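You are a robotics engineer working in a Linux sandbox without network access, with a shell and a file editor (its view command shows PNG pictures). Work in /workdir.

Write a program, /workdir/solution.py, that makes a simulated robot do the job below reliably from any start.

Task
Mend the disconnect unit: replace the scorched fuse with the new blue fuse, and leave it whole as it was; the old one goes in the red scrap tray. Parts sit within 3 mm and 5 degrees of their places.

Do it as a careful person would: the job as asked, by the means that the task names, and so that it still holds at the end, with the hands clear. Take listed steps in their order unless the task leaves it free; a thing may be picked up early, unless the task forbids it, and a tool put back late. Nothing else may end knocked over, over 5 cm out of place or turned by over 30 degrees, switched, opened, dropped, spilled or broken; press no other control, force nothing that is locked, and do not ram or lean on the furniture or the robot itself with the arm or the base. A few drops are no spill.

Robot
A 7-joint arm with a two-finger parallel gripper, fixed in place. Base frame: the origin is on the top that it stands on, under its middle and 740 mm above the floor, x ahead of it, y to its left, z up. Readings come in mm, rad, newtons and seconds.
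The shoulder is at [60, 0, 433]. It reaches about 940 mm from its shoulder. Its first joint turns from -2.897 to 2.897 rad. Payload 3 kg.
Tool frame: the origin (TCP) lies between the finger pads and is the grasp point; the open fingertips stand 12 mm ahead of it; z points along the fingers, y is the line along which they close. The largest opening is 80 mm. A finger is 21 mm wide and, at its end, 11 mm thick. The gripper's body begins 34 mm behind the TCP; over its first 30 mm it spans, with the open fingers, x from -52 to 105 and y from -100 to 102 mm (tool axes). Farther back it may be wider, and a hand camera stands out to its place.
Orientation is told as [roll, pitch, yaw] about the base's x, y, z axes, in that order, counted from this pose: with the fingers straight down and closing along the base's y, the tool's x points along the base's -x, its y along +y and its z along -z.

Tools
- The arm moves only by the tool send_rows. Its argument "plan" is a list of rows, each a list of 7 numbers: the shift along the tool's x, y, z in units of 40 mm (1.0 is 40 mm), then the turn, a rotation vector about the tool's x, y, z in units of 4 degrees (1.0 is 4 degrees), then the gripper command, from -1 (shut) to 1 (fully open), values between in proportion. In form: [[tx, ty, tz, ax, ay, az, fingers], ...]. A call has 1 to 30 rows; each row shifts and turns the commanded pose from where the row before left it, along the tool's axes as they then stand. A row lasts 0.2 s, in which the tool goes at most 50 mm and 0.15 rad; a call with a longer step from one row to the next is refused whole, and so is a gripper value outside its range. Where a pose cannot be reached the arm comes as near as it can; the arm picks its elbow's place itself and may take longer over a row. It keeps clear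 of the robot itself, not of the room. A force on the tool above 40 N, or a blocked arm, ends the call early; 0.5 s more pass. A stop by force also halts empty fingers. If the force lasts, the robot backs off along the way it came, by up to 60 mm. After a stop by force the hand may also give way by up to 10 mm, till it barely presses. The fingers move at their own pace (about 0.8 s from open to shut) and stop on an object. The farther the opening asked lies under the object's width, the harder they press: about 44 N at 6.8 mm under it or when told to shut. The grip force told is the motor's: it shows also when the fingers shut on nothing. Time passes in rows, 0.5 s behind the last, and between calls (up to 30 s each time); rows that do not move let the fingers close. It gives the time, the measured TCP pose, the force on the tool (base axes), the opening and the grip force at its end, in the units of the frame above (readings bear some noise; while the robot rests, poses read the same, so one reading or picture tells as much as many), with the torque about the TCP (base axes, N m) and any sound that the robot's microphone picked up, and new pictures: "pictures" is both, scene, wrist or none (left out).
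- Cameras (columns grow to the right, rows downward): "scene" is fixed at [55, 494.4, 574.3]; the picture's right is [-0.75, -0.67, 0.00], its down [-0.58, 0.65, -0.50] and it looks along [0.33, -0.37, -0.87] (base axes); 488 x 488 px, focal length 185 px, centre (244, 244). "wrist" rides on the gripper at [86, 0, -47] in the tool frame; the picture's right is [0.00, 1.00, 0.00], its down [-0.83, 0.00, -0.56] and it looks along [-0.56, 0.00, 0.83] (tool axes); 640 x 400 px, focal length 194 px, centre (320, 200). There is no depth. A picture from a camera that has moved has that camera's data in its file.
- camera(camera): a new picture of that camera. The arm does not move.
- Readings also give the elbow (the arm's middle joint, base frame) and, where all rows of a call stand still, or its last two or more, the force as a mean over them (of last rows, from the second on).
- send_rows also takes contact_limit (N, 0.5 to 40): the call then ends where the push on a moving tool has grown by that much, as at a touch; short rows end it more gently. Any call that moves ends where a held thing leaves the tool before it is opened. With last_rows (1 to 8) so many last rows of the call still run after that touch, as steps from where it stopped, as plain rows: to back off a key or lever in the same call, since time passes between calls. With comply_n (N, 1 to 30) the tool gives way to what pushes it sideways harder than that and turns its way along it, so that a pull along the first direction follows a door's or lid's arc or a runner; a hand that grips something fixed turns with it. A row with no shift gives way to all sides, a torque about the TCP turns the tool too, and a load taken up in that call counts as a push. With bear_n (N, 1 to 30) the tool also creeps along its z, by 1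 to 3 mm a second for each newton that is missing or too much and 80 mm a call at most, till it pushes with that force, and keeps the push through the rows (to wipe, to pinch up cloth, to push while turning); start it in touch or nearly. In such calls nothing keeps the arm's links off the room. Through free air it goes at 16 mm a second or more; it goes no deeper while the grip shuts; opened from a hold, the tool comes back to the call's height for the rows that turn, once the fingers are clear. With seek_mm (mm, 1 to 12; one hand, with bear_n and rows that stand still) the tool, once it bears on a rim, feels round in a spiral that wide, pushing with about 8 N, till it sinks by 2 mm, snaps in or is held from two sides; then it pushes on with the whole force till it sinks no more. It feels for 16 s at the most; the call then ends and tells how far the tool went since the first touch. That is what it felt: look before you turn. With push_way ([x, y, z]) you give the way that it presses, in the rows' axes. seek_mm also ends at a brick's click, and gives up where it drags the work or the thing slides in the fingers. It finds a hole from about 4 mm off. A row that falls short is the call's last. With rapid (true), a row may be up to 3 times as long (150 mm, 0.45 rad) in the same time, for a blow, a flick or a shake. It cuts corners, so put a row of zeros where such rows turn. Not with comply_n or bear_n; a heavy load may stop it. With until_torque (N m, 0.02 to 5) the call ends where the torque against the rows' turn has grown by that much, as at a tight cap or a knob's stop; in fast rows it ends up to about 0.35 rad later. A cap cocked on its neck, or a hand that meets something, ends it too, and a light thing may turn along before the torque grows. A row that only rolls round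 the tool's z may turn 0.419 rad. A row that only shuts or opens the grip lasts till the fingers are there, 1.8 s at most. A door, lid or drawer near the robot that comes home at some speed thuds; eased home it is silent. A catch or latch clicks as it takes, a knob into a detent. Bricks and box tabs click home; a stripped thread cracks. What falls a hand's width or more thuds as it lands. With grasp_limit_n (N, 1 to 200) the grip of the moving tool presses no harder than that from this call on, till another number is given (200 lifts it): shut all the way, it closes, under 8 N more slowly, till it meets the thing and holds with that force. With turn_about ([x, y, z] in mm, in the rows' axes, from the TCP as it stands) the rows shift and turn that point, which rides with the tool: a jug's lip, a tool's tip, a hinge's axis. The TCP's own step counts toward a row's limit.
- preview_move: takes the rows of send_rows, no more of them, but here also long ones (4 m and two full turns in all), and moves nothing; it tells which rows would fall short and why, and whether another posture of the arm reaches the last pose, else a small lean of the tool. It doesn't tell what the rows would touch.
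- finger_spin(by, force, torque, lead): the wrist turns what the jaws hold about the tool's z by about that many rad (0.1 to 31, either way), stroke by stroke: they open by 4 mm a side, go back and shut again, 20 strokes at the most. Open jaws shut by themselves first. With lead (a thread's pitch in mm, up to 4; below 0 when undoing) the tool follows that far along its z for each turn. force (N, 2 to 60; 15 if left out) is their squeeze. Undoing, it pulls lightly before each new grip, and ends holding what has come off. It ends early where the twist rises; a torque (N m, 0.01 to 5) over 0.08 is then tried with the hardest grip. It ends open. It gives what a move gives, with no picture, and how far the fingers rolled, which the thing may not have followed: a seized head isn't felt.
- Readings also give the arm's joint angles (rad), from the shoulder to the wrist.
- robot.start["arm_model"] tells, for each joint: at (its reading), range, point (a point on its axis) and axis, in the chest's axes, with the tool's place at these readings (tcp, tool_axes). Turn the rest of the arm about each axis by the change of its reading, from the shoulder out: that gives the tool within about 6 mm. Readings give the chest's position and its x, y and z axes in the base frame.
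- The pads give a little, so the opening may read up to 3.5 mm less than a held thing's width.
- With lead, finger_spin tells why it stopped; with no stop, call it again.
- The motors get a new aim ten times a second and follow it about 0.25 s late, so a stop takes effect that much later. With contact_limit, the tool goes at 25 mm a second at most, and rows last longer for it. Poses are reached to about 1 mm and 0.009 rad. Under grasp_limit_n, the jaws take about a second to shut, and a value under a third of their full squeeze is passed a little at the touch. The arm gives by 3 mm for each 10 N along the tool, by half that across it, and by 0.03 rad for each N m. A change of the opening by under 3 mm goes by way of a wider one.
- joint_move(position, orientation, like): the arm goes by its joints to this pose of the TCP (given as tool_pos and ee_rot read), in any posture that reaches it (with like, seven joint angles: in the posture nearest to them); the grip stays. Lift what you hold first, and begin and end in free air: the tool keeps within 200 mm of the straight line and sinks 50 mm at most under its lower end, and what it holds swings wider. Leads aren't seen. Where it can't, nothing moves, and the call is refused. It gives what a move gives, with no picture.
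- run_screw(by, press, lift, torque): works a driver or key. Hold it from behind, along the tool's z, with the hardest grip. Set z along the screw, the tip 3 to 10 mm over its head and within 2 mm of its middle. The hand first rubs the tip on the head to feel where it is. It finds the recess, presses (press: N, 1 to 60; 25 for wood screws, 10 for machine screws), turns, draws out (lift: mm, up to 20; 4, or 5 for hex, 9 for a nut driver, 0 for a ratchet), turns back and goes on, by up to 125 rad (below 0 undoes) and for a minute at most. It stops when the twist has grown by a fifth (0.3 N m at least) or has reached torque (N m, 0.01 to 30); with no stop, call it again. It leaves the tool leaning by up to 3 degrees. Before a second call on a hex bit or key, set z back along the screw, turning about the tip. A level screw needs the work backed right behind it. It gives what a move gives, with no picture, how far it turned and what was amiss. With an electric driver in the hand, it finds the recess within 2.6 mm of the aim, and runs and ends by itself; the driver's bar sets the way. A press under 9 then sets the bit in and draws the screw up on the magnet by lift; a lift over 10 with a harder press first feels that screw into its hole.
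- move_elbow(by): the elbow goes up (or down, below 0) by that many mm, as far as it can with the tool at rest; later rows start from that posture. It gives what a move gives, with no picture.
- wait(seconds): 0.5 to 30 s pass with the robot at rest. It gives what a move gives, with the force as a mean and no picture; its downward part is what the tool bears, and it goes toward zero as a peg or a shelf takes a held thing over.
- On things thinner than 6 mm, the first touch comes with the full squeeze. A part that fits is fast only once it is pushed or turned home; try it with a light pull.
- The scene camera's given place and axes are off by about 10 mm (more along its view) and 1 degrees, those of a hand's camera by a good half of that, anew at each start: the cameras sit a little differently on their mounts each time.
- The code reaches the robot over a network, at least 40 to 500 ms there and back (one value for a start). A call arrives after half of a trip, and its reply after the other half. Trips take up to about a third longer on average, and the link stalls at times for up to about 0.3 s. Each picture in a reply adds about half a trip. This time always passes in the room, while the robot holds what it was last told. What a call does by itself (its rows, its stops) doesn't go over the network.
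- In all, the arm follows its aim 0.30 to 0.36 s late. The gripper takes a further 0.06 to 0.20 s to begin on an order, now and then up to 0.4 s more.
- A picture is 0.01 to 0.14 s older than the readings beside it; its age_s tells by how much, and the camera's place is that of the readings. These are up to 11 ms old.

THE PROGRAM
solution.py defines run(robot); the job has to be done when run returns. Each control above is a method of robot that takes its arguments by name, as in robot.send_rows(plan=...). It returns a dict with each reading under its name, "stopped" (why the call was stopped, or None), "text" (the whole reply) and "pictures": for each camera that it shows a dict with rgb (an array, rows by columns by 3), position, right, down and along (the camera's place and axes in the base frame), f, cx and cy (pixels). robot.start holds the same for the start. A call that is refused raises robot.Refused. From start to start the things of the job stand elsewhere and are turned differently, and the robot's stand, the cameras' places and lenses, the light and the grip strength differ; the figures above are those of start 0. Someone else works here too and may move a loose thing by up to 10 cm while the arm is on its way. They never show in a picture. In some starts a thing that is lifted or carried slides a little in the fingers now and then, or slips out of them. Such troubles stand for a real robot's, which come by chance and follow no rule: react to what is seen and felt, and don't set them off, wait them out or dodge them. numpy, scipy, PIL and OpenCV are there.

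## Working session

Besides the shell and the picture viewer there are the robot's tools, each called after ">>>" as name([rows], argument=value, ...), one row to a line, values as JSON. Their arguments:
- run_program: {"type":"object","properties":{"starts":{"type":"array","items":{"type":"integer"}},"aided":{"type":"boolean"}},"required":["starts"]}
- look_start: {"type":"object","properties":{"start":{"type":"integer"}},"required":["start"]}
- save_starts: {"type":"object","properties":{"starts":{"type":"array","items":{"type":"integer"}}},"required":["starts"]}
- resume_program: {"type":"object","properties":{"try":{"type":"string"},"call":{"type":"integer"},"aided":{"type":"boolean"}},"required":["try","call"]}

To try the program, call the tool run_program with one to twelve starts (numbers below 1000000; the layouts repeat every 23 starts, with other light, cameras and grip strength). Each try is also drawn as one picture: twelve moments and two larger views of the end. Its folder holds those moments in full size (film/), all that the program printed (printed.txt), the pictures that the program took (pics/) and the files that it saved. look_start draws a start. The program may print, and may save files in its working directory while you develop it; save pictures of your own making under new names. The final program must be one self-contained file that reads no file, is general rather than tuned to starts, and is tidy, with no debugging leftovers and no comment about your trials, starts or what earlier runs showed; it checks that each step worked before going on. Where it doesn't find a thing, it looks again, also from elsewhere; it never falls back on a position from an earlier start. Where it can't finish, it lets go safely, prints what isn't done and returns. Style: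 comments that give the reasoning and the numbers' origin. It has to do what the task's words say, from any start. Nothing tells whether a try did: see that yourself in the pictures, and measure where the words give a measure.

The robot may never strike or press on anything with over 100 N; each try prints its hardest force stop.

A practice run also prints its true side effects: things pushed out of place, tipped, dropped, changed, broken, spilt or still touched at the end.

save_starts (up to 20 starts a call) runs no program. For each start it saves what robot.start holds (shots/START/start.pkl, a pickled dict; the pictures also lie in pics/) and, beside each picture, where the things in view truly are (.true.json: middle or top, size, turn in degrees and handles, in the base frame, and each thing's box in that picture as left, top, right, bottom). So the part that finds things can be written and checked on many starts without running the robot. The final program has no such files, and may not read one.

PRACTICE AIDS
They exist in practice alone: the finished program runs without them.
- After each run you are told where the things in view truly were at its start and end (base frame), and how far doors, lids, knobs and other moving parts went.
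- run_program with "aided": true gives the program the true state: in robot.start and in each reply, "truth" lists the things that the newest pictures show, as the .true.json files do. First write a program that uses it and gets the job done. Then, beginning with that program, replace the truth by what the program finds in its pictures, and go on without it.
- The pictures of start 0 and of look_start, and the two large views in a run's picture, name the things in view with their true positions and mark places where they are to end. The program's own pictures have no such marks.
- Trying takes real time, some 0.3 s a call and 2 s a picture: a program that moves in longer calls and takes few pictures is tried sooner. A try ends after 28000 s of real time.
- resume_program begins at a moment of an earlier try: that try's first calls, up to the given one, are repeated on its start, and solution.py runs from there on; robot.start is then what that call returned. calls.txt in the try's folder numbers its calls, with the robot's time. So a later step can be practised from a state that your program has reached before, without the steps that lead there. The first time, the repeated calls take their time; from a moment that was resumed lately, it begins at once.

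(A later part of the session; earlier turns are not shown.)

```bash
cd /workdir && cat src/30_sight.py src/40_parts.py
```

```text
# --------------------------------------------------------------------- sight

CAMERA = pose((86, 0, -47), turn((0, -0.597, 0)) @ turn(UP * np.pi / 2))   # as specified, in the tool frame
# Each paint's range of hues in degrees and its least tint.  Green and blue may
# be paler: print covers much of the fuses' bands, and the table is beige.
PAINTS = {"red": (-15, 10, 0.13), "orange": (10, 32, 0.13), "yellow": (36, 62, 0.13),
          "green": (70, 175, 0.035), "blue": (185, 265, 0.04), "soot": (10, 50, 0.12)}
PALM = box((-52, 25), 105, (-85, -34))      # the part of the hand that shows in the picture
LEVEL = (10, 10, 0, 0, 0, 0.1)      # slack of a thing that stands on something flat,
ANY_WAY = (10, 10, 10, 0.2, 0.2, 0.2)   # and of one that has fallen


def finger_blocks(opening):
    """The two fingers in the tool frame; they thicken towards the hand."""
    half = opening / 2
    return [box(10.5, sorted((side * half, side * (half + thick))), z)
            for side in (1, -1) for thick, z in ((13.5, (-7, 12)), (19.5, (-15, -7)), (27, (-34, -15)))]


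@functools.lru_cache(64)
def finger_points(opening):
    return np.concatenate([filling(block, 6) for block in finger_blocks(opening)])


def sample(image, pixels):
    where = (pixels - 0.5).astype(np.float32).reshape(-1, pixels.shape[-2], 2)
    values = cv2.remap(image, where, None, cv2.INTER_LINEAR, borderMode=cv2.BORDER_REPLICATE)
    return values.reshape(pixels.shape[:-1] + image.shape[2:])


class View:
    """A picture of the hand camera."""

    def __init__(self, arm, picture):
        self.arm, self.tool, self.width = arm, arm.tool, arm.width
        self.rgb = picture["rgb"].astype(np.float32)
        self.f, self.centre = picture["f"], np.array([picture["cx"], picture["cy"]])
        # Shares of red, green and blue do not change with the shading; the
        # added 10 keeps the grain of dark pixels from counting as colour.
        self.shares = (self.rgb + 10) / (self.rgb + 10).sum(-1, keepdims=True)
        self.tints = {}

    def camera(self, mount=None):
        mount = self.arm.mount if mount is None else mount
        return self.tool @ pose(mount[:3]) @ CAMERA @ pose(axes=turn(mount[3:]))

    def pixels(self, points, mount=None):
        local = apply(inverse(self.camera(mount)), points)
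        return self.centre + self.f * local[..., :2] / np.maximum(local[..., 2:], 1)

    def onto(self, pixels, z):
        """Where the pixels' rays meet a level plane."""
        camera = self.camera()
        rays = np.c_[(pixels - self.centre) / self.f, np.ones(len(pixels))] @ camera[:3, :3].T
        return camera[:3, 3] + rays * (z - camera[2, 3]) / np.minimum(rays[:, 2:], -0.01)

    def sees(self, points, solids=(), margin=1):
        """Inside the picture, and hidden by neither the hand nor one of these solids."""
        pixels = self.pixels(points)
        seen = ((pixels > 3) & (pixels < np.array(self.rgb.shape[1::-1]) - 3)).all(-1)
        for place, blocks in [(self.tool, finger_blocks(self.width + 1) + [PALM]), *solids]:
            eye, local = apply(inverse(place), self.camera()[:3, 3]), apply(inverse(place), points)
            for block in blocks:
                seen &= ~crosses(block + [[-margin], [margin]], eye, local)
        return seen

    def tint(self, paint):
        """How much of a paint each pixel shows, with the print on it filled in:
        about 0.3 on the parts, under 0.07 on the table and on greys."""
        if paint not in self.tints:
            way = np.cos(np.radians(np.mean(PAINTS[paint][:2]) - np.array([0, 120, 240])))
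            tint = self.soot() if paint == "soot" else self.shares @ way
            self.tints[paint] = cv2.morphologyEx(tint.astype(np.float32), cv2.MORPH_CLOSE,
                                                 cv2.getStructuringElement(cv2.MORPH_ELLIPSE, (7, 7)))
        return self.tints[paint]

    def soot(self):
        """Soot is darker than the table, browner than the housing and duller than
        copper and tray: the log of its red over its blue lies at 0.35 to 0.65."""
        red, green, blue = np.log(np.moveaxis(cv2.GaussianBlur(self.rgb, (0, 0), 0.8) + 3, -1, 0))
        bright = np.log(np.percentile(self.rgb[..., 0], 85))
        soot = np.min([(red - blue - 0.2) / 0.15, (0.85 - red + blue) / 0.15, (green - blue - 0.05) / 0.1,
                       (bright - red - 0.5) / 0.3], axis=0)
        return 0.3 * cv2.morphologyEx(np.clip(soot, 0, 1), cv2.MORPH_OPEN, np.ones((3, 3), np.uint8))

    def painted(self, paint):
        return (self.tint(paint) > PAINTS[paint][2]).astype(np.float32)

    def mask(self, paint):
        low, high, least = PAINTS[paint]
        mask = self.tint(paint) > least
        if paint != "soot":
            hue = cv2.cvtColor(self.rgb, cv2.COLOR_RGB2HSV)[..., 0]
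            mask &= ((hue - low) % 360 < high - low) & (np.ptp(self.shares, axis=2) > 0.8 * least)
        return cv2.morphologyEx(mask.astype(np.uint8), cv2.MORPH_CLOSE, np.ones((5, 5), np.uint8))

    def patches(self, paint, z):
        """Middle and area of each patch of a paint, taken to lie at height z."""
        for rim in cv2.findContours(self.mask(paint), cv2.RETR_EXTERNAL, cv2.CHAIN_APPROX_SIMPLE)[0]:
            hull = cv2.convexHull(rim)[:, 0] + 0.5
            moments = cv2.moments(self.onto(hull, z)[:, :2].astype(np.float32))
            if cv2.contourArea(rim) > 15 and moments["m00"] > 0:
                yield np.array([moments["m10"], moments["m01"]]) / moments["m00"], moments["m00"]


class Shape:
    """Boxes with their paints.  The outline of a painted box is looked for as
    a drop in that paint, that of an "any" box as any change of colour; a box
    without paint only hides the others.  The shape is first spotted by a patch
    of `paint` of about `area` mm^2 round the point `anchor`."""

    def __init__(self, paint, anchor, area, spacing, *parts):
        self.paint, self.anchor, self.area, self.parts = paint, np.array(anchor, float), area, parts
        rims = []
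        for index, (block, colour) in enumerate(parts):
            for along in range(3) if colour else ():
                a, b = (along + 1) % 3, (along + 2) % 3
                count = int((block[1, along] - block[0, along]) / spacing)
                for i, j, k in itertools.product((0, 1), (0, 1), range(count)):
                    point = block[0] + (block[1] - block[0]) * (k + 0.5) / count
                    point[a], point[b] = block[i, a], block[j, b]
                    rims.append((index, colour, point, block.mean(0), np.eye(3)[along],
                                 np.eye(3)[a] * (2 * i - 1), np.eye(3)[b] * (2 * j - 1)))
        self.owner, self.paints, self.points, self.middles, self.tangents, self.face_a, self.face_b = map(np.array, zip(*rims))
        # Points on the faces that carry the main paint, each with its normal times its share of the area.
        skin = []
        for (block, colour), axis, side in itertools.product(parts, range(3), (0, 1)):
            normal, size = np.eye(3)[axis], np.delete(np.ptp(block, axis=0), axis)
            if colour == paint and size.min() > 3:
                points = filling(np.where(normal, block[side], block + [[1.5], [-1.5]]), 3.5 * spacing)
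                skin += [(point, (2 * side - 1) * normal * size.prod() / len(points)) for point in points]
        self.skin, self.facing = map(np.array, zip(*skin))

    def outline(self, view, place):
        """Indices of the rim points that should show as outline in a view."""
        eye = apply(inverse(place), view.camera()[:3, 3])
        sight = self.points - eye
        rim = np.flatnonzero(((sight * self.face_a).sum(1) < 0) != ((sight * self.face_b).sum(1) < 0))
        shown = view.sees(apply(place, self.points[rim]))
        for index, (block, paint) in enumerate(self.parts):
            hidden = crosses(block, eye, eye + 0.99 * sight[rim])
            # A rim does not show against the same paint, unless that lies behind an unpainted box.
            if paint in PAINTS and not any(crosses(other, eye, block.mean(0)) for other, bare in self.parts if not bare):
                hidden |= (self.paints[rim] == paint) & crosses(block + [[-0.5], [0.5]], eye, eye + 9 * sight[rim])
            shown &= ~hidden | (self.owner[rim] == index)
        return rim[shown]

    def edges(self, view, place, reach):
        """Match the outline with the picture's edges within `reach` pixels.
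        Gives the matched model points, their pixels and normals, and how many
        points were to be seen."""
        rim = self.outline(view, place)
        if not len(rim):
            return np.zeros((0, 3)), np.zeros((0, 2)), np.zeros((0, 2)), 0
        points = self.points[rim]
        at, ahead, middle = view.pixels(apply(place, [points, points + self.tangents[rim], self.middles[rim]]))
        along = (ahead - at) / (np.linalg.norm(ahead - at, axis=1, keepdims=True) + 1e-9)
        normal = along[:, ::-1] * (1, -1)
        normal *= np.sign(((at - middle) * normal).sum(1, keepdims=True))
        steps = np.arange(-reach - 1.5, reach + 1.51, 0.5)
        lines = np.array([(at + k * along)[:, None] + steps[:, None] * normal[:, None] for k in (-1, 0, 1)])
        # Steps across two pixels, scaled so that 1 is just above the grain.
        profile = sample(view.rgb, lines).mean(0)
        step = np.linalg.norm(profile[:, :-4] - profile[:, 4:], axis=2) / 10
        for paint in PAINTS.keys() & set(self.paints[rim]):
            profile = sample(view.tint(paint), lines).mean(0)
            step = np.where(self.paints[rim, None] == paint, (profile[:, :-4] - profile[:, 4:]) / 0.05, step)
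        rows, best = np.arange(len(at)), step[:, 1:-1].argmax(1) + 1
        before, peak, after = (step[rows, best + k] for k in (-1, 0, 1))
        offset = steps[best + 2] + 0.25 * (after - before) / np.maximum(2 * peak - before - after, 1e-6)
        found = (peak > 1) & (peak >= before) & (peak >= after)
        return points[found], (at + offset[:, None] * normal)[found], normal[found], len(rim)

    def support(self, views, place, reach=1.0):
        """The share of the outline that lies on edges."""
        matches = [self.edges(view, place, reach) for view in views]
        return sum(len(match[0]) for match in matches) / max(sum(match[3] for match in matches), 25)

    def cover(self, view, places):
        """Where the painted points are at each of many poses, and how many pixels each covers."""
        points = self.skin @ places[:, :3, :3].swapaxes(1, 2) + places[:, None, :3, 3]
        eyes = (inverse(places) @ view.camera()[:, 3])[:, None, :3]
        depth = np.maximum(apply(inverse(view.camera()), points)[..., 2], 10)
        pixels = np.maximum(((eyes - self.skin) * self.facing).sum(-1), 0) * view.f**2 / depth**3
        for block, _ in self.parts:
            pixels *= ~crosses(block, eyes, 0.999 * self.skin + 0.001 * eyes)
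        return points, pixels

    def merit(self, views, place):
        """The support, lessened where over a fifth of the painted faces lacks its paint."""
        shown = painted = 0
        for view in views:
            points, pixels = self.cover(view, place[None])
            pixels = pixels * view.sees(points)
            shown += pixels.sum()
            painted += (pixels * sample(view.painted(self.paint), view.pixels(points))).sum()
        return self.support(views, place) * min(painted / max(0.8 * shown, 1), 1)

    def is_gone(self, view, place, reach, solids):
        """Whether a fair length of the outline should show past the solids, and under half of it does."""
        shown, matched = (view.sees(apply(place, points), solids).sum() for points in
                          (self.points[self.outline(view, place)], self.edges(view, place, reach)[0]))
        return shown > 25 and matched < shown / 2

    def fit(self, views, guess, slack=LEVEL, reaches=(4, 2, 1.5), mount_slack=(0,) * 6, last_at=None):
        """The pose that lays the outline on the pictures' edges.  `slack` tells
        how far the guess may be off along and about its own axes, `mount_slack`
        the same for the camera's mount, which is then corrected too.  `last_at`
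        gives the last view a pose of its own for the first matching."""
        arm, spread = views[0].arm, np.r_[slack, mount_slack]
        free, x, mount = np.flatnonzero(spread), np.zeros(np.count_nonzero(spread)), arm.mount

        def state(x):
            change = np.zeros(12)
            change[free] = x * spread[free]
            return guess @ pose(change[:3], turn(change[3:6])), mount + change[6:]

        def misses(x):
            place, mounted = state(x)
            return np.concatenate([((view.pixels(apply(place, points), mounted) - at) * normal).sum(1)
                                   for view, (points, at, normal, _) in zip(views, matches)])

        for reach in reaches:
            places = [state(x)[0]] * len(views)
            if last_at is not None:
                places[-1], last_at = last_at, None
            matches = [self.edges(view, place, reach) for view, place in zip(views, places)]
            # Gauss-Newton steps; matches far off the rest count little.
            for _ in range(5 if any(len(match[0]) for match in matches) else 0):
                miss = misses(x)
                slopes = np.array([misses(x + 1e-3 * e) - miss for e in np.eye(len(x))]) / 1e-3
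                weighted = slopes / (1 + (miss / max(reach / 4, 2 * np.median(np.abs(miss)))) ** 2)
                x = x - np.linalg.solve(weighted @ slopes.T + 0.1 * np.eye(len(x)), weighted @ miss + 0.1 * x)
            arm.mount = state(x)[1]
        return state(x)[0]

    def best_fit(self, views, guesses, slack):
        """The best pose from these guesses, and its support.  A fit may catch on
        the next of several parallel edges, so it is also tried from a little aside."""
        best = None, 0
        for _ in range(3):
            places = [self.fit(views, guess, slack, (6, 3, 2, 1.5)) for guess in guesses]
            before, best = best[1], max([best] + [(place, self.merit(views, place)) for place in places],
                                        key=lambda found: found[1])
            if not max(before + 0.03, 0.25) < best[1] < 0.85:
                break
            guesses = [best[0] @ pose(step * np.eye(3)[axis]) for axis in np.flatnonzero(slack[:3]) for step in (3, -3, 8, -8)]
        return best

    def find(self, views, z, where, slack=LEVEL):
        """The best pose at height z and its support; (None, 0) if there is no
        fitting patch at a place that `where` accepts."""
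        guesses = []
        size = np.linalg.norm(self.points - self.anchor, axis=1).max()
        for view in views:
            for middle, area in view.patches(self.paint, z + self.anchor[2]):
                sight = view.camera()[:3, 3] - np.r_[middle, z + self.anchor[2]]
                distance = np.linalg.norm(sight)
                if not (0.4 < area / self.area < 3.5 and sight[2] > 0.45 * distance and where(np.r_[middle, z])):
                    continue
                # Neighbouring guesses lie about 5 pixels apart at the far end.
                yaws = np.arange(0, 2 * np.pi, min(5 * distance / (size * view.f), 0.17))
                turned = [flat(*middle, z, yaw) @ flat(*-self.anchor[:2]) for yaw in yaws]
                guesses += sorted(turned, key=lambda guess: -self.support([view], guess, 4))[:6]
        return self.best_fit(views, guesses, slack)

    def spots(self, views):
        """Points at which the rays through fitting patches of two views meet."""
        rays = [(view.camera()[:3, 3], np.r_[middle, 30] - view.camera()[:3, 3]) for view in views
                for middle, area in view.patches(self.paint, 30) if 0.25 < area / self.area < 4]
        spots = []
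        for (a, way_a), (b, way_b) in itertools.combinations(rays, 2):
            if np.linalg.norm(a - b) > 30:
                along_a, along_b = np.linalg.lstsq(np.c_[way_a, -way_b], b - a, rcond=None)[0]
                spots.append((a + along_a * way_a, b + along_b * way_b))
        spots = [(a + b) / 2 for a, b in sorted(spots, key=lambda ends: np.linalg.norm(ends[0] - ends[1]))
                 if np.linalg.norm(a - b) < 15 and -10 < a[2] < 120]
        return [spot for k, spot in enumerate(spots) if all(np.linalg.norm(spot - other) > 12 for other in spots[:k])]

    def find_fallen(self, views, where, attitudes):
        """Like `find`, for a thing that may lie in any way and on anything."""
        guesses = []
        for spot in list(filter(where, self.spots(views)))[:3]:
            turned = np.array([pose(spot - axes @ self.anchor, axes) for axes in attitudes])
            covers = [self.cover(view, turned) for view in views]
            # The spot is the middle of the paint that shows, which depends on the attitude.
            weights = sum(pixels / (pixels.sum(1, keepdims=True) + 1) for _, pixels in covers)[..., None] + 1e-9
            shifts = spot - (weights * covers[0][0]).sum(1) / weights.sum(1)
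            turned[:, :3, 3] += shifts
            # Paint met counts for an attitude, and paint missed against it.
            scores = sum((pixels * (2 * sample(view.painted(self.paint), view.pixels(points + shifts[:, None])) - 1)).sum(1)
                         for view, (points, pixels) in zip(views, covers))
            likely = turned[np.argsort(-scores)[:150]]
            guesses += sorted(likely, key=lambda guess: -self.support(views, guess, 4))[:8]
        return self.best_fit(views, guesses, ANY_WAY)

# --------------------------------------------------------------------- parts
# Sizes were measured in pictures of the parts.  A part's frame lies in the
# middle of its underside, x along its length.  The unit's frame lies on the
# table under the lid's middle: x towards the plug, y towards the leaflet.

# Attitudes to try for a small fallen part, which looks the same from either end, and for the lid.
TUMBLED = Rotation.from_euler("xyz", list(itertools.product(
    range(0, 360, 18), range(-72, 91, 18), range(0, 180, 15))), degrees=True).as_matrix()
ASKEW = Rotation.from_euler("xyz", list(itertools.product(
    (0, -15, 15, -30, 30), (0, -8, 8, -16, 16), range(0, 360, 5))), degrees=True).as_matrix()


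class Part:
    """`body` is the boxes it fills; the first is gripped to mount it.  `seat`
    is its pose in the unit, which it enters `entry` mm higher."""

    def __init__(self, name, shape, body, seat=None, entry=0):
        self.name, self.shape, self.body, self.seat, self.entry = name, shape, body, seat, entry
        self.points = np.concatenate([filling(block, 10) for block in body])
        self.middle = UP * self.points[:, 2].max() / 2
        # Its usual pose in the tool frame: the fingertips 20 mm under its top.
        self.usual_hold = pose(2 * self.middle - UP * 8, FINGERS_DOWN)

    def underside(self, place):
        return apply(place, self.points)[:, 2].min()

    def righting(self, in_hand):
        """How far the hand has to lean to hold it upright, and how much of that may
        be left to its own weight: 70 % of the angle at which it would topple."""
        base, way = self.points[self.points[:, 2] == 0, :2], in_hand[2, :2]
        return lean_of(-in_hand), 0.7 * np.arctan2((base @ way).max(), self.middle[2] * np.linalg.norm(way))

    def at_rest(self, place):
        """As it comes to lie on the table: on the side that is lowest."""
        place = squared(place, np.abs(place[2, :3]).argmax(), UP, self.middle)
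        return flat(z=-self.underside(place)) @ place

    def find_fallen(self, views, where):
        """Its pose however it lies, or None.  Of poses that fit about as well, one flat on the table
        and upright is the likelier; all four long sides are tried, since a fuse's are nearly alike."""
        free, best = self.shape.find_fallen(views, where, ASKEW if self is LID else TUMBLED)
        if best < 0.3:
            return None
        fits = [(flat(z=max(-self.underside(free), 0)) @ free, best)]
        for quarter in range(4):
            guess = self.at_rest(free @ pose(self.middle, turn((quarter * np.pi / 2, 0, 0))) @ pose(-self.middle))
            vertical = np.abs(guess[2, :3]) > 0.5
            resting, merit = self.shape.best_fit(views, [guess], np.r_[10 * ~vertical, 0.1 * vertical])
            if merit > 0.45:
                fits.append((resting, 1.1 * (max(merit, best) if apart(resting, free) < 5 else merit)))
        place, merit = max(fits, key=lambda found: found[1] * (1 + 0.1 * found[0][2, 2]))
        return place if merit > 0.5 else None


def walled(x, y, floor, top):
    """An open box with walls of 4 mm."""
    return [box(x, y, (0, floor)), box(x, (y - 4, y), (0, top)), box(x, (-y, 4 - y), (0, top)),
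            box((x - 4, x), y, (0, top)), box((-x, 4 - x), y, (0, top))]


def fuse(name, paint):
    """A body between two end plates with blades.  New ones are white with a
    coloured band over top and sides; the scorched one is sooty all over."""
    body, plates = box(22.5, 13, (0, 30)), box(25, 12, (2, 28.5))
    ends = [box(sorted((inner * end, outer * end)), y, z)
            for inner, outer, y, z in ((25, 44.7, 2, (7, 20)), (22.5, 25, 12, (2, 28.5))) for end in (1, -1)]
    band = [(box(14.5, 12.8, (30, 30)), paint), *[(box(14.5, (y, y), (6.5, 30)), paint) for y in (13, -13)],
            (box(22.5, 12.5, (0, 29.5)), None)]
    painted, area = ([(body, paint)], 1500) if paint == "soot" else (band, 900)
    shape = Shape(paint, (0, 0, 22), area, 2, *painted, *[(block, "any") for block in ends])
    return Part(name, shape, [body, plates] + ends[:2], flat(-40, 0, 16), entry=11)


LID = Part("lid", Shape("yellow", (-68, 36, 10), 1320, 5,
                        (box(110, 60, (10, 10)), "any"),
                        (box((-100, 20), (-48, -28), (10, 10)), "any"),      # the white label
                        (box((-98, -38), (25, 47), (10, 10)), "yellow"),     # the warning label
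                        (box((-35, 25), 7, (10, 34)), None),                 # the handle
                        (box((44, 96), (-41, -9), (10, 17)), None),          # the plug or its hole
                        (box((48, 92), (-32, -18), (17, 42)), None)),
           [box((-35, 25), 7, (10, 34)), box(110, 60, (0, 10))], flat(0, 0, 44), entry=6)
PLUG = Part("service plug", Shape("orange", (0, 0, 29), 1900, 2.5,
                                  (box(26, 16, (16, 21)), "orange"),         # the flange
                                  (box(21.5, 6.7, (21, 45.3)), "orange"),    # the handle
                                  (box(20, 11, (0, 16)), None)),             # the black foot
            [box(22, 7, (21, 46)), box(26, 16, (16, 21)), box(20, 11, (0, 16))], flat(70, -25, 40), entry=14)
TRAY = Part("scrap tray", Shape("red", (0, 0, 22), 16000, 8, (box(79, 49, (1, 34)), "red")), walled(80, 50, 4, 35))
NEW_FUSE, OLD_FUSE = fuse("blue fuse", "blue"), fuse("scorched fuse", "soot")
SPARES = fuse("green fuse", "green"), fuse("yellow fuse", "yellow")

HOUSING = walled(110, 60, 11, 50) + [
    box(135, 12, (0, 9)),                                           # screw tabs
    box((-62, -18), 13, (0, 16)),                                   # the fuse's bed
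    box((-91, -68), 7, (0, 37)), box((-12, 11), 7, (0, 37)),        # its clips
    box((45, 95), (-41, -9), (0, 42)), box((42, 78), (7, 43), (0, 44))]     # the plug's socket and a can
# The plate that the robot stands on, its column and the camera's pole, in the base frame.
STAND = [box((-195, 152), (-140, 212), (0, 102)), box((-90, 140), 90, (100, 500)),
         box((-200, -130), (130, 200), (100, 1000))]
# Palm and camera in the tool frame: the specified box, less the corners that
# were felt to be free by touching the table with the hand leaned.
HAND = np.concatenate([filling(block, 17) for block in (
    box(40, 102, (-34, -34)), box(52, 102, (-85, -44)), box((68, 91), 50, (-43, -43)), box((68, 105), 50, (-85, -59)))])
```

```bash
cd /workdir && cat src/50_bench.py src/55_plans.py
```

```text
# --------------------------------------------------------------------- bench

class Bench:
    """What stands where: the known parts as boxes, and a chart in the unit's
    frame of how far each spot is from anything else that isn't bare table."""

    CELL = 4.0
    CORNER = np.array([-600.0, -220.0])
    GRID = np.stack(np.meshgrid(np.arange(-600, 600, CELL), np.arange(-220, 520, CELL), 0, indexing="ij"), -1)[:, :, 0]

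    def __init__(self, unit):
        self.unit = unit
        self.places = {part: unit @ part.seat for part in (OLD_FUSE, LID, PLUG)}
        self.seated = set(self.places)
        self.bumps = []     # tool positions at which the arm was stopped

    def solids(self, skip=None):
        return [(np.eye(4), STAND), (self.unit, HOUSING)] + [
            (place, part.body) for part, place in self.places.items() if part is not skip]

    def covers(self, point):
        """Whether a point lies on the part of the table that the job can use."""
        return -220 < apply(inverse(self.unit), point)[1] < 420 and polar(point)[0] < 900

    def is_vacant(self, point):
        """Whether a lost part could be there: over the table, and in no known thing."""
        return self.covers(point) and min(self.known_gap(point), self.rear_gap(point[None])[0]) > 3

    def update(self, views, parts):
        """Find these parts anew, upright on the table."""
        def beside_unit(point):
            u, v, _ = apply(inverse(self.unit), point)
            return self.covers(point) and (abs(u) > 112 or abs(v) > 66)

        for part in parts:
            self.places.pop(part, None)
            place, support = part.shape.find(views, 0, beside_unit)
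            if support > (0.3 if part is TRAY else 0.5):
                self.places[part] = place

    def chart(self, views):
        cells = apply(self.unit, self.GRID)
        u, v = self.GRID[..., 0], self.GRID[..., 1]
        near = (np.abs(u) < 400) & (np.abs(v - 40) < 180)
        bare, strange = np.zeros((2,) + u.shape, bool)
        for view in views:
            seen = view.sees(cells, self.solids(), margin=5)
            # The table is smooth, and even in shadow its share of blue is within
            # 0.01 of that round the unit; paper and floor have 0.015 more.
            colours = sample(cv2.GaussianBlur(view.rgb, (0, 0), 1.2), view.pixels(cells)) + 2
            red, green, blue = np.moveaxis(colours / colours.sum(-1, keepdims=True), -1, 0)
            alike = np.all([np.abs(tinge - np.median(tinge[seen & near])) < limit
                            for tinge, limit in ((blue - green, 0.01), (red - green, 0.02))], axis=0)
            smooth = ndimage.gaussian_gradient_magnitude(np.log(colours.sum(-1)), 0.7) < 0.08
            table = ndimage.binary_opening(alike & smooth & seen, np.ones((3, 3)))
            bare |= ndimage.binary_propagation(table & near, mask=table)
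            strange |= seen & ~alike
        # The blurred rims of known things are nothing strange.
        strange = ndimage.binary_opening(strange & ~bare & (self.known_gap(cells) > 12), np.ones((2, 2)))
        # Anything over 60 mm wide behind the unit is taken for the leaflet, as is all behind that.
        tall = ndimage.binary_opening(ndimage.binary_closing(strange, np.ones((5, 5))) & (v > 100), np.ones((15, 15)))
        tall = np.logical_or.accumulate(ndimage.binary_dilation(tall, iterations=5, mask=strange), axis=1)
        bare = ndimage.binary_closing(bare, np.ones((3, 3))) & ~tall
        self.front_edge = np.percentile(v[bare & (np.abs(u) < 300)], 1)
        self.bare_within, self.strange_within, self.leaflet_within = (
            ndimage.distance_transform_edt(mask) * self.CELL for mask in (bare, ~strange, ~tall))

    def charted(self, chart, spots):
        return ndimage.map_coordinates(chart, np.moveaxis(spots - self.CORNER, -1, 0) / self.CELL, order=1, mode="nearest")

    def rear_gap(self, points):
        """Distance from the wall, which may begin where the chart ends, and from the
        leaflet.  That is 265 mm high and leans back by 27 degrees; 20 are counted on."""
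        local = apply(inverse(self.unit), points)
        z = local[..., 2]
        leaflet = np.maximum(self.charted(self.leaflet_within, local[..., :2] - z[..., None] * (0, 0.36)), z - 275)
        return np.minimum(leaflet, self.GRID[0, -1, 1] - local[..., 1])

    def known_gap(self, points, skip=None):
        gaps = []
        for place, blocks in self.solids(skip):
            local = apply(inverse(place), points)
            gaps += [distance_to(block, local) for block in blocks]
        return np.min(gaps, axis=0)

    def gap(self, points, skip=None):
        """How far the points are from everything but the table top.  Small
        unknown things count as high as a fuse or the tray."""
        local = apply(inverse(self.unit), points)
        strange = np.maximum(self.charted(self.strange_within, local[..., :2]), local[..., 2] - 35)
        return np.min([strange, self.rear_gap(points), self.known_gap(points, skip)], axis=0)

    def room(self, aim, opening, load=np.zeros((0, 3)), skip=None):
        """The least gap round fingers, hand, load, flange and forearm at a pose."""
        hand = apply(aim.matrix, np.concatenate([HAND, finger_points(opening)]))
        if hand[:, 2].min() < 0 or not aim.reachable() or any(np.linalg.norm(aim.position - bump) < 40 for bump in self.bumps):
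            return -np.inf
        # Flange and forearm count as balls of 65 mm.  The forearm can meet only leaflet, wall and pole.
        gaps = self.gap(np.r_[apply(aim.matrix, [(0, 0, -140), (0, 0, -207)]), hand, apply(aim.matrix, load)], skip)
        arm = aim.posture()
        forearm = np.array([arm.wrist + share * (arm.elbow - arm.wrist) for share in (0, 0.2, 0.4)])
        balls = np.r_[gaps[:2], self.rear_gap(forearm), distance_to(STAND[-1], forearm)]
        return min(gaps[2:].min(), balls.min() - 65, hand[:, 2].min() + 1)

    def least_under(self, chart, outline, yaw):
        """The least value of a chart under the hull of some points, for each place of them."""
        kernel = np.zeros((81, 81), np.uint8)
        cells = np.round(apply(flat(yaw=yaw), outline)[:, 1::-1] / self.CELL + 40).astype(np.int32)
        return cv2.erode(chart.astype(np.float32), cv2.fillConvexPoly(kernel, cv2.convexHull(cells), 1))

    def parking(self, part, keep_free, preferred_yaw, hand):
        """Poses on bare table for a part, the best first: near its seat, little turned,
        with room round it, in easy reach and too far from the edge to roll off.
        `hand` is the points of the hand that will come near it, in the part's frame."""
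        cells = apply(self.unit, self.GRID)
        gap = self.gap(cells + UP * 5)
        free = np.min([gap, self.bare_within + 4] + [distance_to(block, apply(inverse(place), cells + UP * 5))
                                                     for place, block in keep_free], axis=0)
        radius = polar(np.moveaxis(cells, -1, 0))[0]
        site = (np.linalg.norm(self.GRID - part.seat[:3, 3], axis=-1) + 2 * np.maximum(np.abs(radius - 500) - 160, 0)
                + 3 * np.maximum(self.front_edge + 130 - self.GRID[..., 1], 0))
        # Its footprint with the open fingers beside it, and what of the hand is lower than a fuse.
        footprint = filling(box(*np.maximum(part.points.max(0)[:2], 32), 0), 300)
        low_hand = np.r_[footprint, hand[hand[:, 2] < 30]]
        options = []
        for swing in np.radians(np.arange(-165, 181, 15)):
            yaw = preferred_yaw + swing
            margin = self.least_under(free, footprint, yaw)
            cost = site + 60 * abs(swing) - 10 * np.minimum(margin, 28)
            good = (margin > 6) & (self.least_under(gap, low_hand, yaw) > 2) & (radius > 270) & (radius < 770)
            options += [(cost[i, j], *self.GRID[i, j, :2], yaw) for i, j in np.argwhere(good[::3, ::3]) * 3]
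        options.sort()
        # The best ones, and an even sample of the rest.
        options = options[:500] + options[500::1 + len(options) // 1500]
        return [self.unit @ flat(u, v, 0, yaw) for _, u, v, yaw in options]

# --------------------------------------------------------------------- plans

LOOK = 90.0     # from this far above its grip a whole part is in the picture
LEANS = (0, -0.2, 0.2, -0.45, 0.45, -0.6, 0.6, -0.9)    # of the hand at a grasp, about the line of closing
Grasp = namedtuple("Grasp", "cost tool block axis bite spare roll")
# Ways to give in where room is short, the cheapest first: gripping off the middle,
# less deep than 20 mm, with less than 18 mm of spare opening, or with the hand rolled.
CONCESSIONS = sorted((abs(along) / 2 + (20 - bite) + (18 - spare) / 2 + 60 * abs(roll), along, bite, spare, roll)
                     for along, bite, spare, roll in itertools.product((0, -5, 5, -11, 11), (20, 14, 9), (18, 10, 5), (0, -0.2, 0.2))
                     if spare > 5 or not roll)


def can_right(part, in_hand):
    """Whether a held part can be stood up.  Just over the table, the hand can lean
    1.05 rad away from its camera, 0.75 towards it and little sideways."""
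    needed, spare = part.righting(in_hand)
    return needed - spare < (0.3 if abs(in_hand[1, 2]) > 0.4 else 1.05 if in_hand[0, 2] > 0 else 0.75)


def grasps(bench, part, place):
    """The ways to grip any box of a part across a level axis, the best first."""
    def conceding(cost, tool, block, axis):
        length, _, height = (block[1] - block[0]) @ np.abs(place[:3, :3].T @ tool[:3, :3])
        for extra, along, bite, spare, roll in CONCESSIONS:
            if abs(along) < length / 2:     # the fingertips stand 12 mm ahead of the tool's origin
                yield Grasp(cost + extra, tool @ pose((along, 0, bite - 12 - height / 2)), block, axis, bite, spare, roll)

    def fits(grasp):
        """The hand stays over the table, and the fingers shut without meeting the part's other boxes."""
        fingers = np.concatenate([finger_points(width_of(grasp) + spare) for spare in (grasp.spare, 3)])
        return (apply(aim_of(grasp).matrix, np.r_[HAND, fingers])[:, 2].min() + 1 > grasp.spare / 5 and
                all(distance_to(block, apply(inverse(place) @ grasp.tool, fingers)).min() > 1 for block in part.body))

    ways = []
    for block, axis, side, lean in itertools.product(part.body, range(3), (1, -1), LEANS):
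        across, width = side * place[:3, axis], np.ptp(block[:, axis])
        if abs(across[2]) > 0.5 or width > OPEN - 18:
            continue
        x = np.cross(UP, across) / np.linalg.norm(across[:2])
        tool = pose(apply(place, block.mean(0)), np.c_[x, across, np.cross(x, across)] @ turn((0, lean, 0)))
        cost = 10 * abs(lean) + abs(Aim.within_stops(tool).yaw - heading(bench.unit))
        cost += 20 * (block is not part.body[0] or axis != 1) + 10 * (width < 10)
        if part is not OLD_FUSE:        # the others have to end upright, lid and plug also the same way round
            in_hand = inverse(tool) @ place
            cost += 30 * lean_of(-in_hand) if can_right(part, in_hand) else 120
            cost += 20 * (axis == 1 and side < 0 and part is not NEW_FUSE)
        ways.append(conceding(cost, tool, block, axis))
    return filter(fits, heapq.merge(*ways, key=lambda grasp: grasp.cost))


def aim_of(grasp):
    return Aim.within_stops(grasp.tool @ pose(axes=turn((grasp.roll, 0, 0))))


def width_of(grasp):
    return np.ptp(grasp.block[:, grasp.axis])


def has_room(bench, part, grasp):
    """Whether the hand gets to a grasp, touching nothing else."""
    aim, opening = aim_of(grasp), width_of(grasp) + grasp.spare
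    return all(bench.room(aim.back(way).eased() if way else aim, opening, skip=part) > grasp.spare / 5
               for way in (0, 35, LOOK))


def will_have_room(bench, part, grasp, moved):
    """The same once the part has been moved, should it land up to 5 mm off."""
    return all(has_room(bench, part, grasp._replace(tool=flat(*off) @ moved @ grasp.tool))
               for off in ((5, 0), (-5, 0), (0, 5), (0, -5)))


def lowered(part, in_hand, aim, spot):
    """The aim shifted till the held part stands on a spot."""
    place = aim.matrix @ in_hand
    return aim.shifted(spot - np.r_[apply(place, part.middle)[:2], part.underside(place)])


def plan_parking(bench, part, in_hand, opening, keep_free):
    """Where to put a part down on the table, and how it will lie there.  A fallen part
    is stood up by leaning the hand.  If it is not held so that this can be done, it
    is laid where there is room to take it so, after a quarter turn if upside down."""
    needed, spare = part.righting(in_hand)
    leans = [max(needed - left, 0) for left in (0, spare / 2, spare) if can_right(part, in_hand) and needed - left < 1.2]
    yaw = -Aim.of(inverse(in_hand), 0).yaw      # the part's, with the hand square to the unit
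    origin = bench.unit @ flat(yaw=yaw)
    for lean in leans + [0.9] * bool(needed > 2.4) + [0]:
        # How it goes at the origin; any other place only shifts and turns all of this.
        aim = Aim.within_stops(origin @ inverse(in_hand))
        tool = lowered(part, in_hand, aim._replace(tilt=aim.tilt * lean / max(needed, 1e-6)), origin[:3, 3]).matrix
        lying = tool @ in_hand if lean == 0 and needed > spare else part.at_rest(tool @ in_hand)
        ways = list(itertools.islice(grasps(bench, part, lying), 8))
        hand = np.concatenate([apply(inverse(origin) @ each, HAND) for each in [tool] + [way.tool for way in ways[:1]]])
        fair = []
        # The best grasp should be open for taking it again, or else one of the next.
        for place in bench.parking(part, keep_free, yaw, hand) if hand[:, 2].min() > 2 else ():
            moved = place @ inverse(origin)
            aim = Aim.within_stops(moved @ tool)
            if bench.room(aim, opening) > 4 and bench.room(aim.back(LOOK).eased(), opening) > 10:
                if any(will_have_room(bench, part, grasp, moved) for grasp in ways[:1]):
                    return aim, moved @ lying
                fair.append((aim, moved))
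        for aim, moved in fair:
            if any(will_have_room(bench, part, grasp, moved) for grasp in ways[1:]):
                return aim, moved @ lying
        if fair and lean == 0:
            return fair[0][0], fair[0][1] @ lying
    raise Trouble(f"there is no room on the table for the {part.name}")


def plan_scrapping(bench, in_hand, opening):
    """Where to let the fuse go in the tray.  Best is the middle of its floor,
    but the leaflet or the robot's stand may be in the hand's way."""
    tilts = [np.zeros(3)] + [turn(UP * way) @ (lean, 0, 0) for lean in (0.15, 0.3) for way in np.arange(0, 6.2, np.pi / 4)]
    options = itertools.product((0, np.pi), (0, -12, 12, -24, 24), (0, -10, 10), (0, 10, 20), tilts)
    lengthwise = heading(bench.places[TRAY]) - heading(FINGERS_DOWN @ in_hand[:3, :3])

    def aim_at(half_turn, along, across, height, tilt):
        spot = apply(bench.places[TRAY], (along, across, 4 + height))
        return lowered(OLD_FUSE, in_hand, Aim.within_stops(Aim(spot, lengthwise + half_turn, tilt).matrix), spot)

    def cost(option):
        half_turn, along, across, height, tilt = option
        swing = abs(wrap(lengthwise + half_turn - heading(bench.unit)))
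        return swing + abs(along) / 4 + abs(across) / 3 + height + 25 * np.linalg.norm(tilt)

    for option in sorted(options, key=cost):
        aim = aim_at(*option)
        if bench.room(aim, opening) > 4 and bench.room(aim.back(LOOK).eased(), opening) > 10:
            return aim
    raise Trouble("there is no room for the hand at the scrap tray")
```

```bash
cd /workdir && cat src/60_job.py
```

```text
# ----------------------------------------------------------------------- job

HIGH = 400.0        # tool height above everything on the table
CARRY = 70.0        # height of a carried part's underside, 20 mm over the housing
# Tool positions and turns in the unit's frame from which the table is seen.
SURVEY = ((0, -40, 320, 1.57), (200, 60, 320, 1.57), (40, 60, 320, 0))
CLOSE = ((0, 30, 140, 1.57), (0, 0, 170, 0))
# Where a fallen part lies, seen from the tool, in the three views that locate it.
ROUND = ((0, 0), (80, 65), (80, -65))
SLID = (0, 0.3, 8, 0, 0, 0)     # slack of a part that slides down between flat pads


def levelled(place, z):
    return flat(*place[:2, 3], z, heading(place))


def within(distance, spot):
    return lambda point: np.linalg.norm(point[:2] - spot[:2]) < distance


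class Job:
    def __init__(self, robot):
        self.arm = Arm(robot)
        self.bench = None
        self.held = None        # the part in the fingers,
        self.in_hand = None     # its pose in the tool frame,
        self.grasp = None       # and how it was taken
        self.fallen = {}        # parts that may lie in any way, and where they were last
        self.missed = []        # tool poses at which a grasp failed
        self.nudges = itertools.cycle(((1.5, 0), (-1.5, 0), (0, 1.5), (0, -1.5), (3, 0), (-3, 0)))

    # ---- moving

    def move(self, *goals, **options):
        """A move that notices when the held part is gone."""
        arrived = self.arm.move(*goals, **options)
        if self.held and self.arm.width < 0.4 * width_of(self.grasp):
            part, self.held = self.held, None
            self.fallen[part] = self.arm.position
            raise Mishap(f"the {part.name} slipped out of the fingers")
        return arrived

    def room(self, aim):
        if self.held:       # a part may slide down by several mm on the way
            return self.bench.room(aim, self.arm.width, apply(flat(z=6) @ self.in_hand, self.held.points))
        return self.bench.room(aim, self.arm.opening)

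    def route(self, goal):
        """Up, across and down, at the least height that clears everything; None if none does."""
        now = self.arm.aim
        for z in np.arange(max(now.position[2], goal.position[2]), HIGH + 60, 12):
            start, end = now.at_height(z).eased(), goal.at_height(z).eased()
            if all(self.room(aim) > 10 for aim in self.arm.way(start, end, 30)):
                return [b for a, b in ((now, start), (start, end)) if apart(a.matrix, b.matrix) > 0.1
                        and apart(b.matrix, goal.matrix) > 0.1] + [goal]
        return None

    def travel(self, goal, **options):
        """Go by a free route.  A place where the arm is stopped all the same is shunned from then on."""
        stops = self.route(goal)
        if not stops:
            raise Trouble("there is no free way for the arm")
        if not self.move(*stops, pace=25 if self.held else 40, **options):
            self.bench.bumps.append(self.arm.position)
            self.arm.retreat()
            raise Mishap("the arm was stopped on its way")

    def look_from(self, stands):
        """A view from the first of these poses that is free, or else from here."""
        stand = next((aim for aim in stands if self.room(aim) > 15 and self.route(aim)), None)
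        if stand:
            self.travel(stand, settle=2, look=True)
        return self.arm.view()

    def back_out(self):
        """Away along the fingers, slowly while they are beside something."""
        start = self.arm.aim
        self.move(start.back(35).eased(), pace=8)
        self.move(start.back(LOOK).eased(), pace=25, settle=2, look=True)

    def above(self, frame, u, v, z, yaw):
        return Aim.within_stops(frame @ flat(u, v, z, yaw) @ pose(axes=FINGERS_DOWN)).eased()

    # ---- looking

    def is_gone(self, part, place, reach):
        return part.shape.is_gone(self.arm.view(), place, reach, self.bench.solids(skip=part))

    def find_unit(self):
        """Look out over the table, first the way that the arm points."""
        arm = self.arm
        ahead = polar(arm.position)[1]
        arm.fingers(OPEN)
        for swing in (0, -0.8, 0.8, -1.6, 1.6, -2.4):
            bearing = np.clip(ahead + swing, -1.8, 1.8)     # further round stands the camera's pole
            arm.move(arm.aim.at_height(HIGH), Aim(around(350, bearing, HIGH), bearing), settle=2, look=True)
            if self.calibrate():
                return
            arm.mount = np.zeros(6)
        raise Trouble("the disconnect unit is nowhere to be seen")

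    def calibrate(self):
        """Fit the lid's pose and the camera's mount together, to views from
        far and near and with the hand turned.  Each view is first fitted by
        itself, since the earlier ones cannot yet foretell it."""
        arm, views, lid = self.arm, [], None
        z = LID.seat[2, 3]
        for stand in (None,) + SURVEY + CLOSE:
            if stand and not arm.move(self.above(levelled(lid, 0), *stand), settle=2, look=True):
                return False
            view = arm.view()
            where = within(120, lid[:3, 3]) if stand else lambda point: 200 < polar(point)[0] < 850
            found, support = LID.shape.find([view], z, where, (10, 10, 10, 0.02, 0.02, 0.1))
            if support < 0.6:
                return False
            views.append(view)
            lid = LID.shape.fit(views, lid if stand else levelled(found, z), LEVEL, (2, 2, 1.5),
                                (6, 6, 8, 0.012, 0.012, 0.012), found)
        if LID.shape.support(views, lid) < 0.7:
            return False
        self.bench = Bench(levelled(lid, 0))
        self.bench.update(views[1:1 + len(SURVEY)], (TRAY, NEW_FUSE) + SPARES)
        self.bench.chart(views[1:1 + len(SURVEY)])
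        return True

    def survey(self, shift=0):
        """Look at the whole table again."""
        bench = self.bench
        views = [self.look_from(self.above(bench.unit, u + aside, v, z, yaw) for aside in (shift, 0, 60, -60))
                 for u, v, z, yaw in reversed(SURVEY)]
        bench.update(views, {TRAY, NEW_FUSE, LID, PLUG, *SPARES} - bench.seated - {self.held, *self.fallen})
        bench.chart(views)
        return views

    def search(self, part):
        """Make sure that a part's place is known.  A missing one is looked for wherever
        its paint shows, the nearest to its last place first, and then from other sides."""
        bench = self.bench
        for shift, side in ((0, 0), (-100, np.pi / 2), (100, -np.pi / 2), (0, np.pi)):
            if part in bench.places:
                return
            views = self.survey(shift)
            last = self.fallen.get(part, bench.unit[:3, 3])
            # The last place itself comes after the paint that is within 140 mm of it.
            spots = sorted([last, *filter(bench.is_vacant, part.shape.spots(views))],
                           key=lambda spot: 140 if spot is last else np.linalg.norm((spot - last)[:2]))
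            for spot in spots[:4]:
                if part not in bench.places and part is not TRAY and not self.held:
                    self.locate(part, spot, side)
            bench.chart(views)
        if part not in bench.places:
            raise Trouble(f"the {part.name} is nowhere to be seen")

    def locate(self, part, spot, side):
        """Find how a part lies near a spot, from three close views."""
        bench = self.bench
        frames = [flat(*spot[:2], np.clip(spot[2], 20, 70), heading(bench.unit) + side + yaw)
                  for yaw in (0, np.pi / 2, -np.pi / 2, np.pi)]
        views = [self.look_from(self.above(frame, ahead, aside, z, 0) for z in range(125, 350, 30) for frame in frames)
                 for ahead, aside in ROUND]
        near = within(140, spot)
        place = part.find_fallen(views, lambda point: near(point) and bench.is_vacant(point))
        if place is not None:
            bench.places[part] = place
            self.fallen.pop(part, None)

    def sight(self, part):
        """Find a part in the present view, near where it should be."""
        believed = self.bench.places.pop(part)
        place, merit = None, 0
        if lean_of(believed) < 0.01:
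            place, merit = part.shape.find([self.arm.view()], believed[2, 3], within(160, believed[:3, 3]))
        if merit < (0.3 if part is TRAY else 0.5):
            # One view can only confirm a part that is half hidden or does not stand upright.
            if self.is_gone(part, believed, 3):
                return False
            place = believed
        if part is not LID and place[:3, 0] @ believed[:3, 0] < 0:
            place = place @ flat(yaw=np.pi)     # all but the lid look the same from either end
        self.bench.places[part] = place
        return True

    def held_as_usual(self):
        """Upright, by the proper grip and deep enough for pressing it home."""
        off = inverse(self.held.usual_hold) @ self.in_hand
        return angle_between(off, np.eye(4)) < 0.06 and abs(off[0, 3]) < 18 and off[2, 3] > -13

    def check_hold(self):
        """Measure how far the part has slid down.  False if it has moved in some other way."""
        if not self.held_as_usual():
            return False
        shape, view = self.held.shape, self.arm.view()
        places = [shape.fit([view], view.tool @ self.in_hand @ flat(z=-slid), SLID, (6, 3, 2)) for slid in (0, 4, 8, 12)]
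        supports = [shape.support([view], place, 1.5) for place in places]
        if max(supports) > 0.5:
            self.in_hand[2, 3] = (inverse(view.tool) @ places[np.argmax(supports)])[2, 3]
        return max(supports) > 0.5 and self.held_as_usual()

    # ---- taking

    def grasp_for(self, part):
        for grasp in grasps(self.bench, part, self.bench.places[part]):
            if all(apart(aim_of(grasp).matrix, tool) > 3 for tool in self.missed) and has_room(self.bench, part, grasp):
                self.arm.opening = width_of(grasp) + grasp.spare
                return grasp
        raise Trouble(f"there is no room for the fingers at the {part.name}")

    def approach(self, part):
        """Hover just over the part with open fingers.  Someone may have moved a
        loose one, so it is sighted again until it stays where the grasp was planned."""
        bench = self.bench
        loose = part not in bench.seated
        for _ in range(8):
            self.search(part)
            planned = bench.places[part]
            self.travel(aim_of(self.grasp_for(part)).back(LOOK).eased(), settle=2, look=loose)
            if loose and not (self.sight(part) and apart(planned, bench.places[part]) < 10):
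                continue
            planned, grasp = bench.places[part], self.grasp_for(part)
            if apart(aim_of(grasp).back(LOOK).eased().matrix, self.arm.aim.matrix) > 20:
                continue
            # The fingertips stop about 8 mm over the part.
            if not self.move(aim_of(grasp).back(28).eased(), pace=15, settle=2, look=loose):
                self.back_out()
                self.survey()
                raise Mishap(f"the hand met something over the {part.name}")
            if not (loose and self.is_gone(part, planned, 5)):
                return grasp
        raise Trouble(f"the {part.name} can't be located")

    def take(self, part):
        """Grip a part and draw it straight up, slowly while clips may hold it."""
        arm, bench = self.arm, self.bench
        grasp = self.grasp = self.approach(part)
        aim = aim_of(grasp)
        # The back of a finger may meet something on the last bit; 8 mm of bite will do.
        arrived = (self.move(arm.trimmed(aim), pace=3, contact_limit=8, settle=1)
                   or np.linalg.norm(arm.position - aim.position) < grasp.bite - 8)
        if arrived:
            arm.fingers(0)
        place = bench.places.pop(part)
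        # The pads give by up to 1 mm; 4 mm tell a fuse's side from its top.
        if not arrived or abs(arm.width + 0.5 - width_of(grasp)) > (5 if part is OLD_FUSE else 2.5) or arm.width < 2:
            self.fallen[part] = place[:3, 3]
            self.missed.append(aim.matrix)
            bench.seated.discard(part)
            arm.fingers(width_of(grasp) + grasp.spare)
            self.back_out()
            raise Mishap(f"the fingers missed the {part.name}")
        # The pads turn the part square to themselves and centre it.
        held = squared(inverse(arm.tool) @ place, grasp.axis, np.array([0, 1, 0]), grasp.block.mean(0))
        held[1, 3] -= apply(held, grasp.block.mean(0))[1]
        self.held, self.in_hand = part, held @ flat(yaw=np.pi * (part is not LID and held[1, 1] < -0.9))
        bench.seated.discard(part)
        # Clips let go at up to 20 N.
        if not self.move(arm.aim.shifted(UP * (part.entry + 6)), pace=2, contact_limit=32):
            self.fallen[part] = place[:3, 3]
            self.release()
            raise Mishap(f"the {part.name} does not come off")
        rise = max(CARRY - part.underside(arm.tool @ self.in_hand), 10)
        self.move(arm.aim.shifted(UP * rise).eased(), pace=12, settle=2, look=True)
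        self.check_hold()

    # ---- putting down

    def release(self):
        """Let go, and give the pose in which the part was left."""
        self.arm.relax()
        place, opening, self.held = self.arm.tool @ self.in_hand, self.release_opening(), None
        self.arm.fingers(opening)
        self.back_out()
        return place

    def release_opening(self):
        return width_of(self.grasp) + min(self.grasp.spare, 10 if self.held is OLD_FUSE else 18)

    def set_down(self, aim):
        """Lower the part to an aim and let go.  None, with the part lifted again,
        if it stands on something before; a slide in the fingers accounts for 12 mm."""
        self.move(aim.shifted(UP * 20), pace=12, contact_limit=6) and self.move(aim.shifted(-UP * 4), pace=2, contact_limit=3)
        if self.arm.position[2] < aim.position[2] + 12:
            return self.release()
        self.move(aim.shifted(UP * CARRY).eased(), pace=10)
        return None

    def park(self):
        """Put the held part on the table, leaving room for the lid and round the blue fuse."""
        part, bench, keep_free = self.held, self.bench, []
        if NEW_FUSE in bench.places:
            keep_free.append((bench.places[NEW_FUSE], box(45, 45, 50)))
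        if LID in bench.seated:
            keep_free.append((plan_parking(bench, LID, LID.usual_hold, 32, keep_free)[1], box(120, 70, 50)))
        for _ in range(3):
            aim, lying = plan_parking(bench, part, self.in_hand, self.release_opening(), keep_free)
            self.travel(aim.shifted(UP * CARRY).eased(), settle=2)
            left = self.set_down(aim)
            if left is None:
                keep_free.append((lying, box(30, 30, 50)))
                self.survey()
                continue
            bench.places[part] = part.at_rest(left)
            if lean_of(left) > 0.2 or not self.sight(part):
                self.fallen[part] = bench.places.pop(part, left)[:3, 3]
            return
        raise Trouble(f"the {part.name} can't be put down")

    def scrap(self):
        """Lay the held fuse in the tray, which someone may have moved."""
        bench = self.bench
        for _ in range(6):
            self.search(TRAY)
            planned = bench.places[TRAY]
            aim = plan_scrapping(bench, self.in_hand, self.release_opening())
            self.travel(aim.back(140).eased(), settle=2, look=True)
            if not (self.sight(TRAY) and apart(planned, bench.places[TRAY]) < 10):
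                continue
            self.travel(aim.shifted(UP * CARRY).eased())
            left = self.set_down(aim)
            if left is not None:
                floor = bench.places[TRAY][2, 3] + 4
                bench.places[OLD_FUSE] = flat(z=floor) @ OLD_FUSE.at_rest(left)
                if not self.sight(OLD_FUSE):
                    self.fallen[OLD_FUSE] = left[:3, 3]
                return
            del bench.places[TRAY]
        raise Trouble("the scorched fuse can't be laid in the tray")

    def press(self, aim):
        """Push the held part down till it snaps in.  Clips take up to 15 N; only
        a part that is all but home gets up to 24 N."""
        arm = self.arm
        unloaded = arm.force[2]
        self.move(arm.trimmed(aim).shifted(-UP * 2), pace=1.5, contact_limit=7)
        self.move(settle=3)
        for _ in range(20):
            short, push = arm.position[2] - aim.position[2], arm.force[2] - unloaded
            if "snap" in arm.sounds or push > (24 if short < 3.5 else 15):
                break
            self.move(arm.aim.shifted(-UP * 1.2), settle=3)
        return "snap" in arm.sounds

    def seat(self):
        """Press the held part into its seat; if it stands on the rim, try just
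        beside.  A part that is held badly is parked, to be gripped anew."""
        part, arm, bench = self.held, self.arm, self.bench
        home = bench.unit @ part.seat

        def aim_for(place, above=0.0):
            return Aim.within_stops(flat(z=above) @ place @ inverse(self.in_hand))

        if not self.held_as_usual():
            return self.park()
        self.travel(aim_for(home, max(CARRY - home[2, 3], 30)), settle=2)
        arm.sounds = ""
        for attempt in range(3):
            target = home @ flat(*next(self.nudges) if attempt else ())
            self.move(aim_for(target, part.entry + 12), pace=6, settle=2, look=True, contact_limit=8)
            if not self.check_hold():
                break
            self.move(arm.trimmed(aim_for(target, part.entry + 4)), pace=3, settle=4, contact_limit=8)
            if self.press(aim_for(target)):
                self.release()
                if self.is_gone(part, home, 2.5):
                    self.fallen[part] = home[:3, 3]
                    raise Mishap(f"the {part.name} is not in its seat")
                bench.places[part] = home
                bench.seated.add(part)
                return
        self.move(aim_for(home, max(CARRY - home[2, 3], 30)), pace=6)
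        self.park()

    # ---- the steps

    def shift(self, part, put, done):
        """Take a part and put it somewhere until it is seen to be there."""
        for _ in range(10):
            try:
                if self.held:
                    self.park()
                self.search(part)
                if done(part):
                    return
                self.take(part)
                put()
            except Mishap as mishap:
                print(f"{str(mishap).capitalize()}; trying again.")
        raise Trouble(f"the {part.name} can't be got to its place")

    def is_parked(self, part):
        """Upright on the table."""
        return self.bench.places[part][2, 3] < 1 and lean_of(self.bench.places[part]) < 0.01

    def is_scrapped(self, part):
        """Inside the tray's walls, and not standing over them by much."""
        self.search(TRAY)
        points = apply(inverse(self.bench.places[TRAY]) @ self.bench.places[part], part.points)
        return (np.abs(points).max(0) < (82, 52, 48)).all()

    def is_seated(self, part):
        return part in self.bench.seated

    def withdraw(self):
        """Put down whatever is still held, and take the hand clear."""
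        arm = self.arm
        try:
            if self.held:
                self.park()
        except (Trouble, Mishap):
            if self.held:
                arm.move(arm.aim.at_height(15), pace=5, contact_limit=4)
                self.release()
        arm.move(arm.aim.at_height(max(arm.aim.position[2], 250)).eased())


def run(robot):
    job = Job(robot)
    steps = [("find the unit", job.find_unit),
             ("find the blue fuse", job.search, NEW_FUSE),
             ("pull the service plug", job.shift, PLUG, job.park, job.is_parked),
             ("take the lid off", job.shift, LID, job.park, job.is_parked),
             ("scrap the scorched fuse", job.shift, OLD_FUSE, job.scrap, job.is_scrapped),
             ("fit the blue fuse", job.shift, NEW_FUSE, job.seat, job.is_seated),
             ("put the lid back", job.shift, LID, job.seat, job.is_seated),
             ("put the service plug back", job.shift, PLUG, job.seat, job.is_seated)]
    try:
        while steps:
            _, action, *arguments = steps[0]
            action(*arguments)
            steps.pop(0)
    except (Trouble, Mishap, robot.Refused) as trouble:
        print(f"Stopped: {trouble}.  Not done: {'; '.join(step[0] for step in steps)}.")
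    job.withdraw()
```

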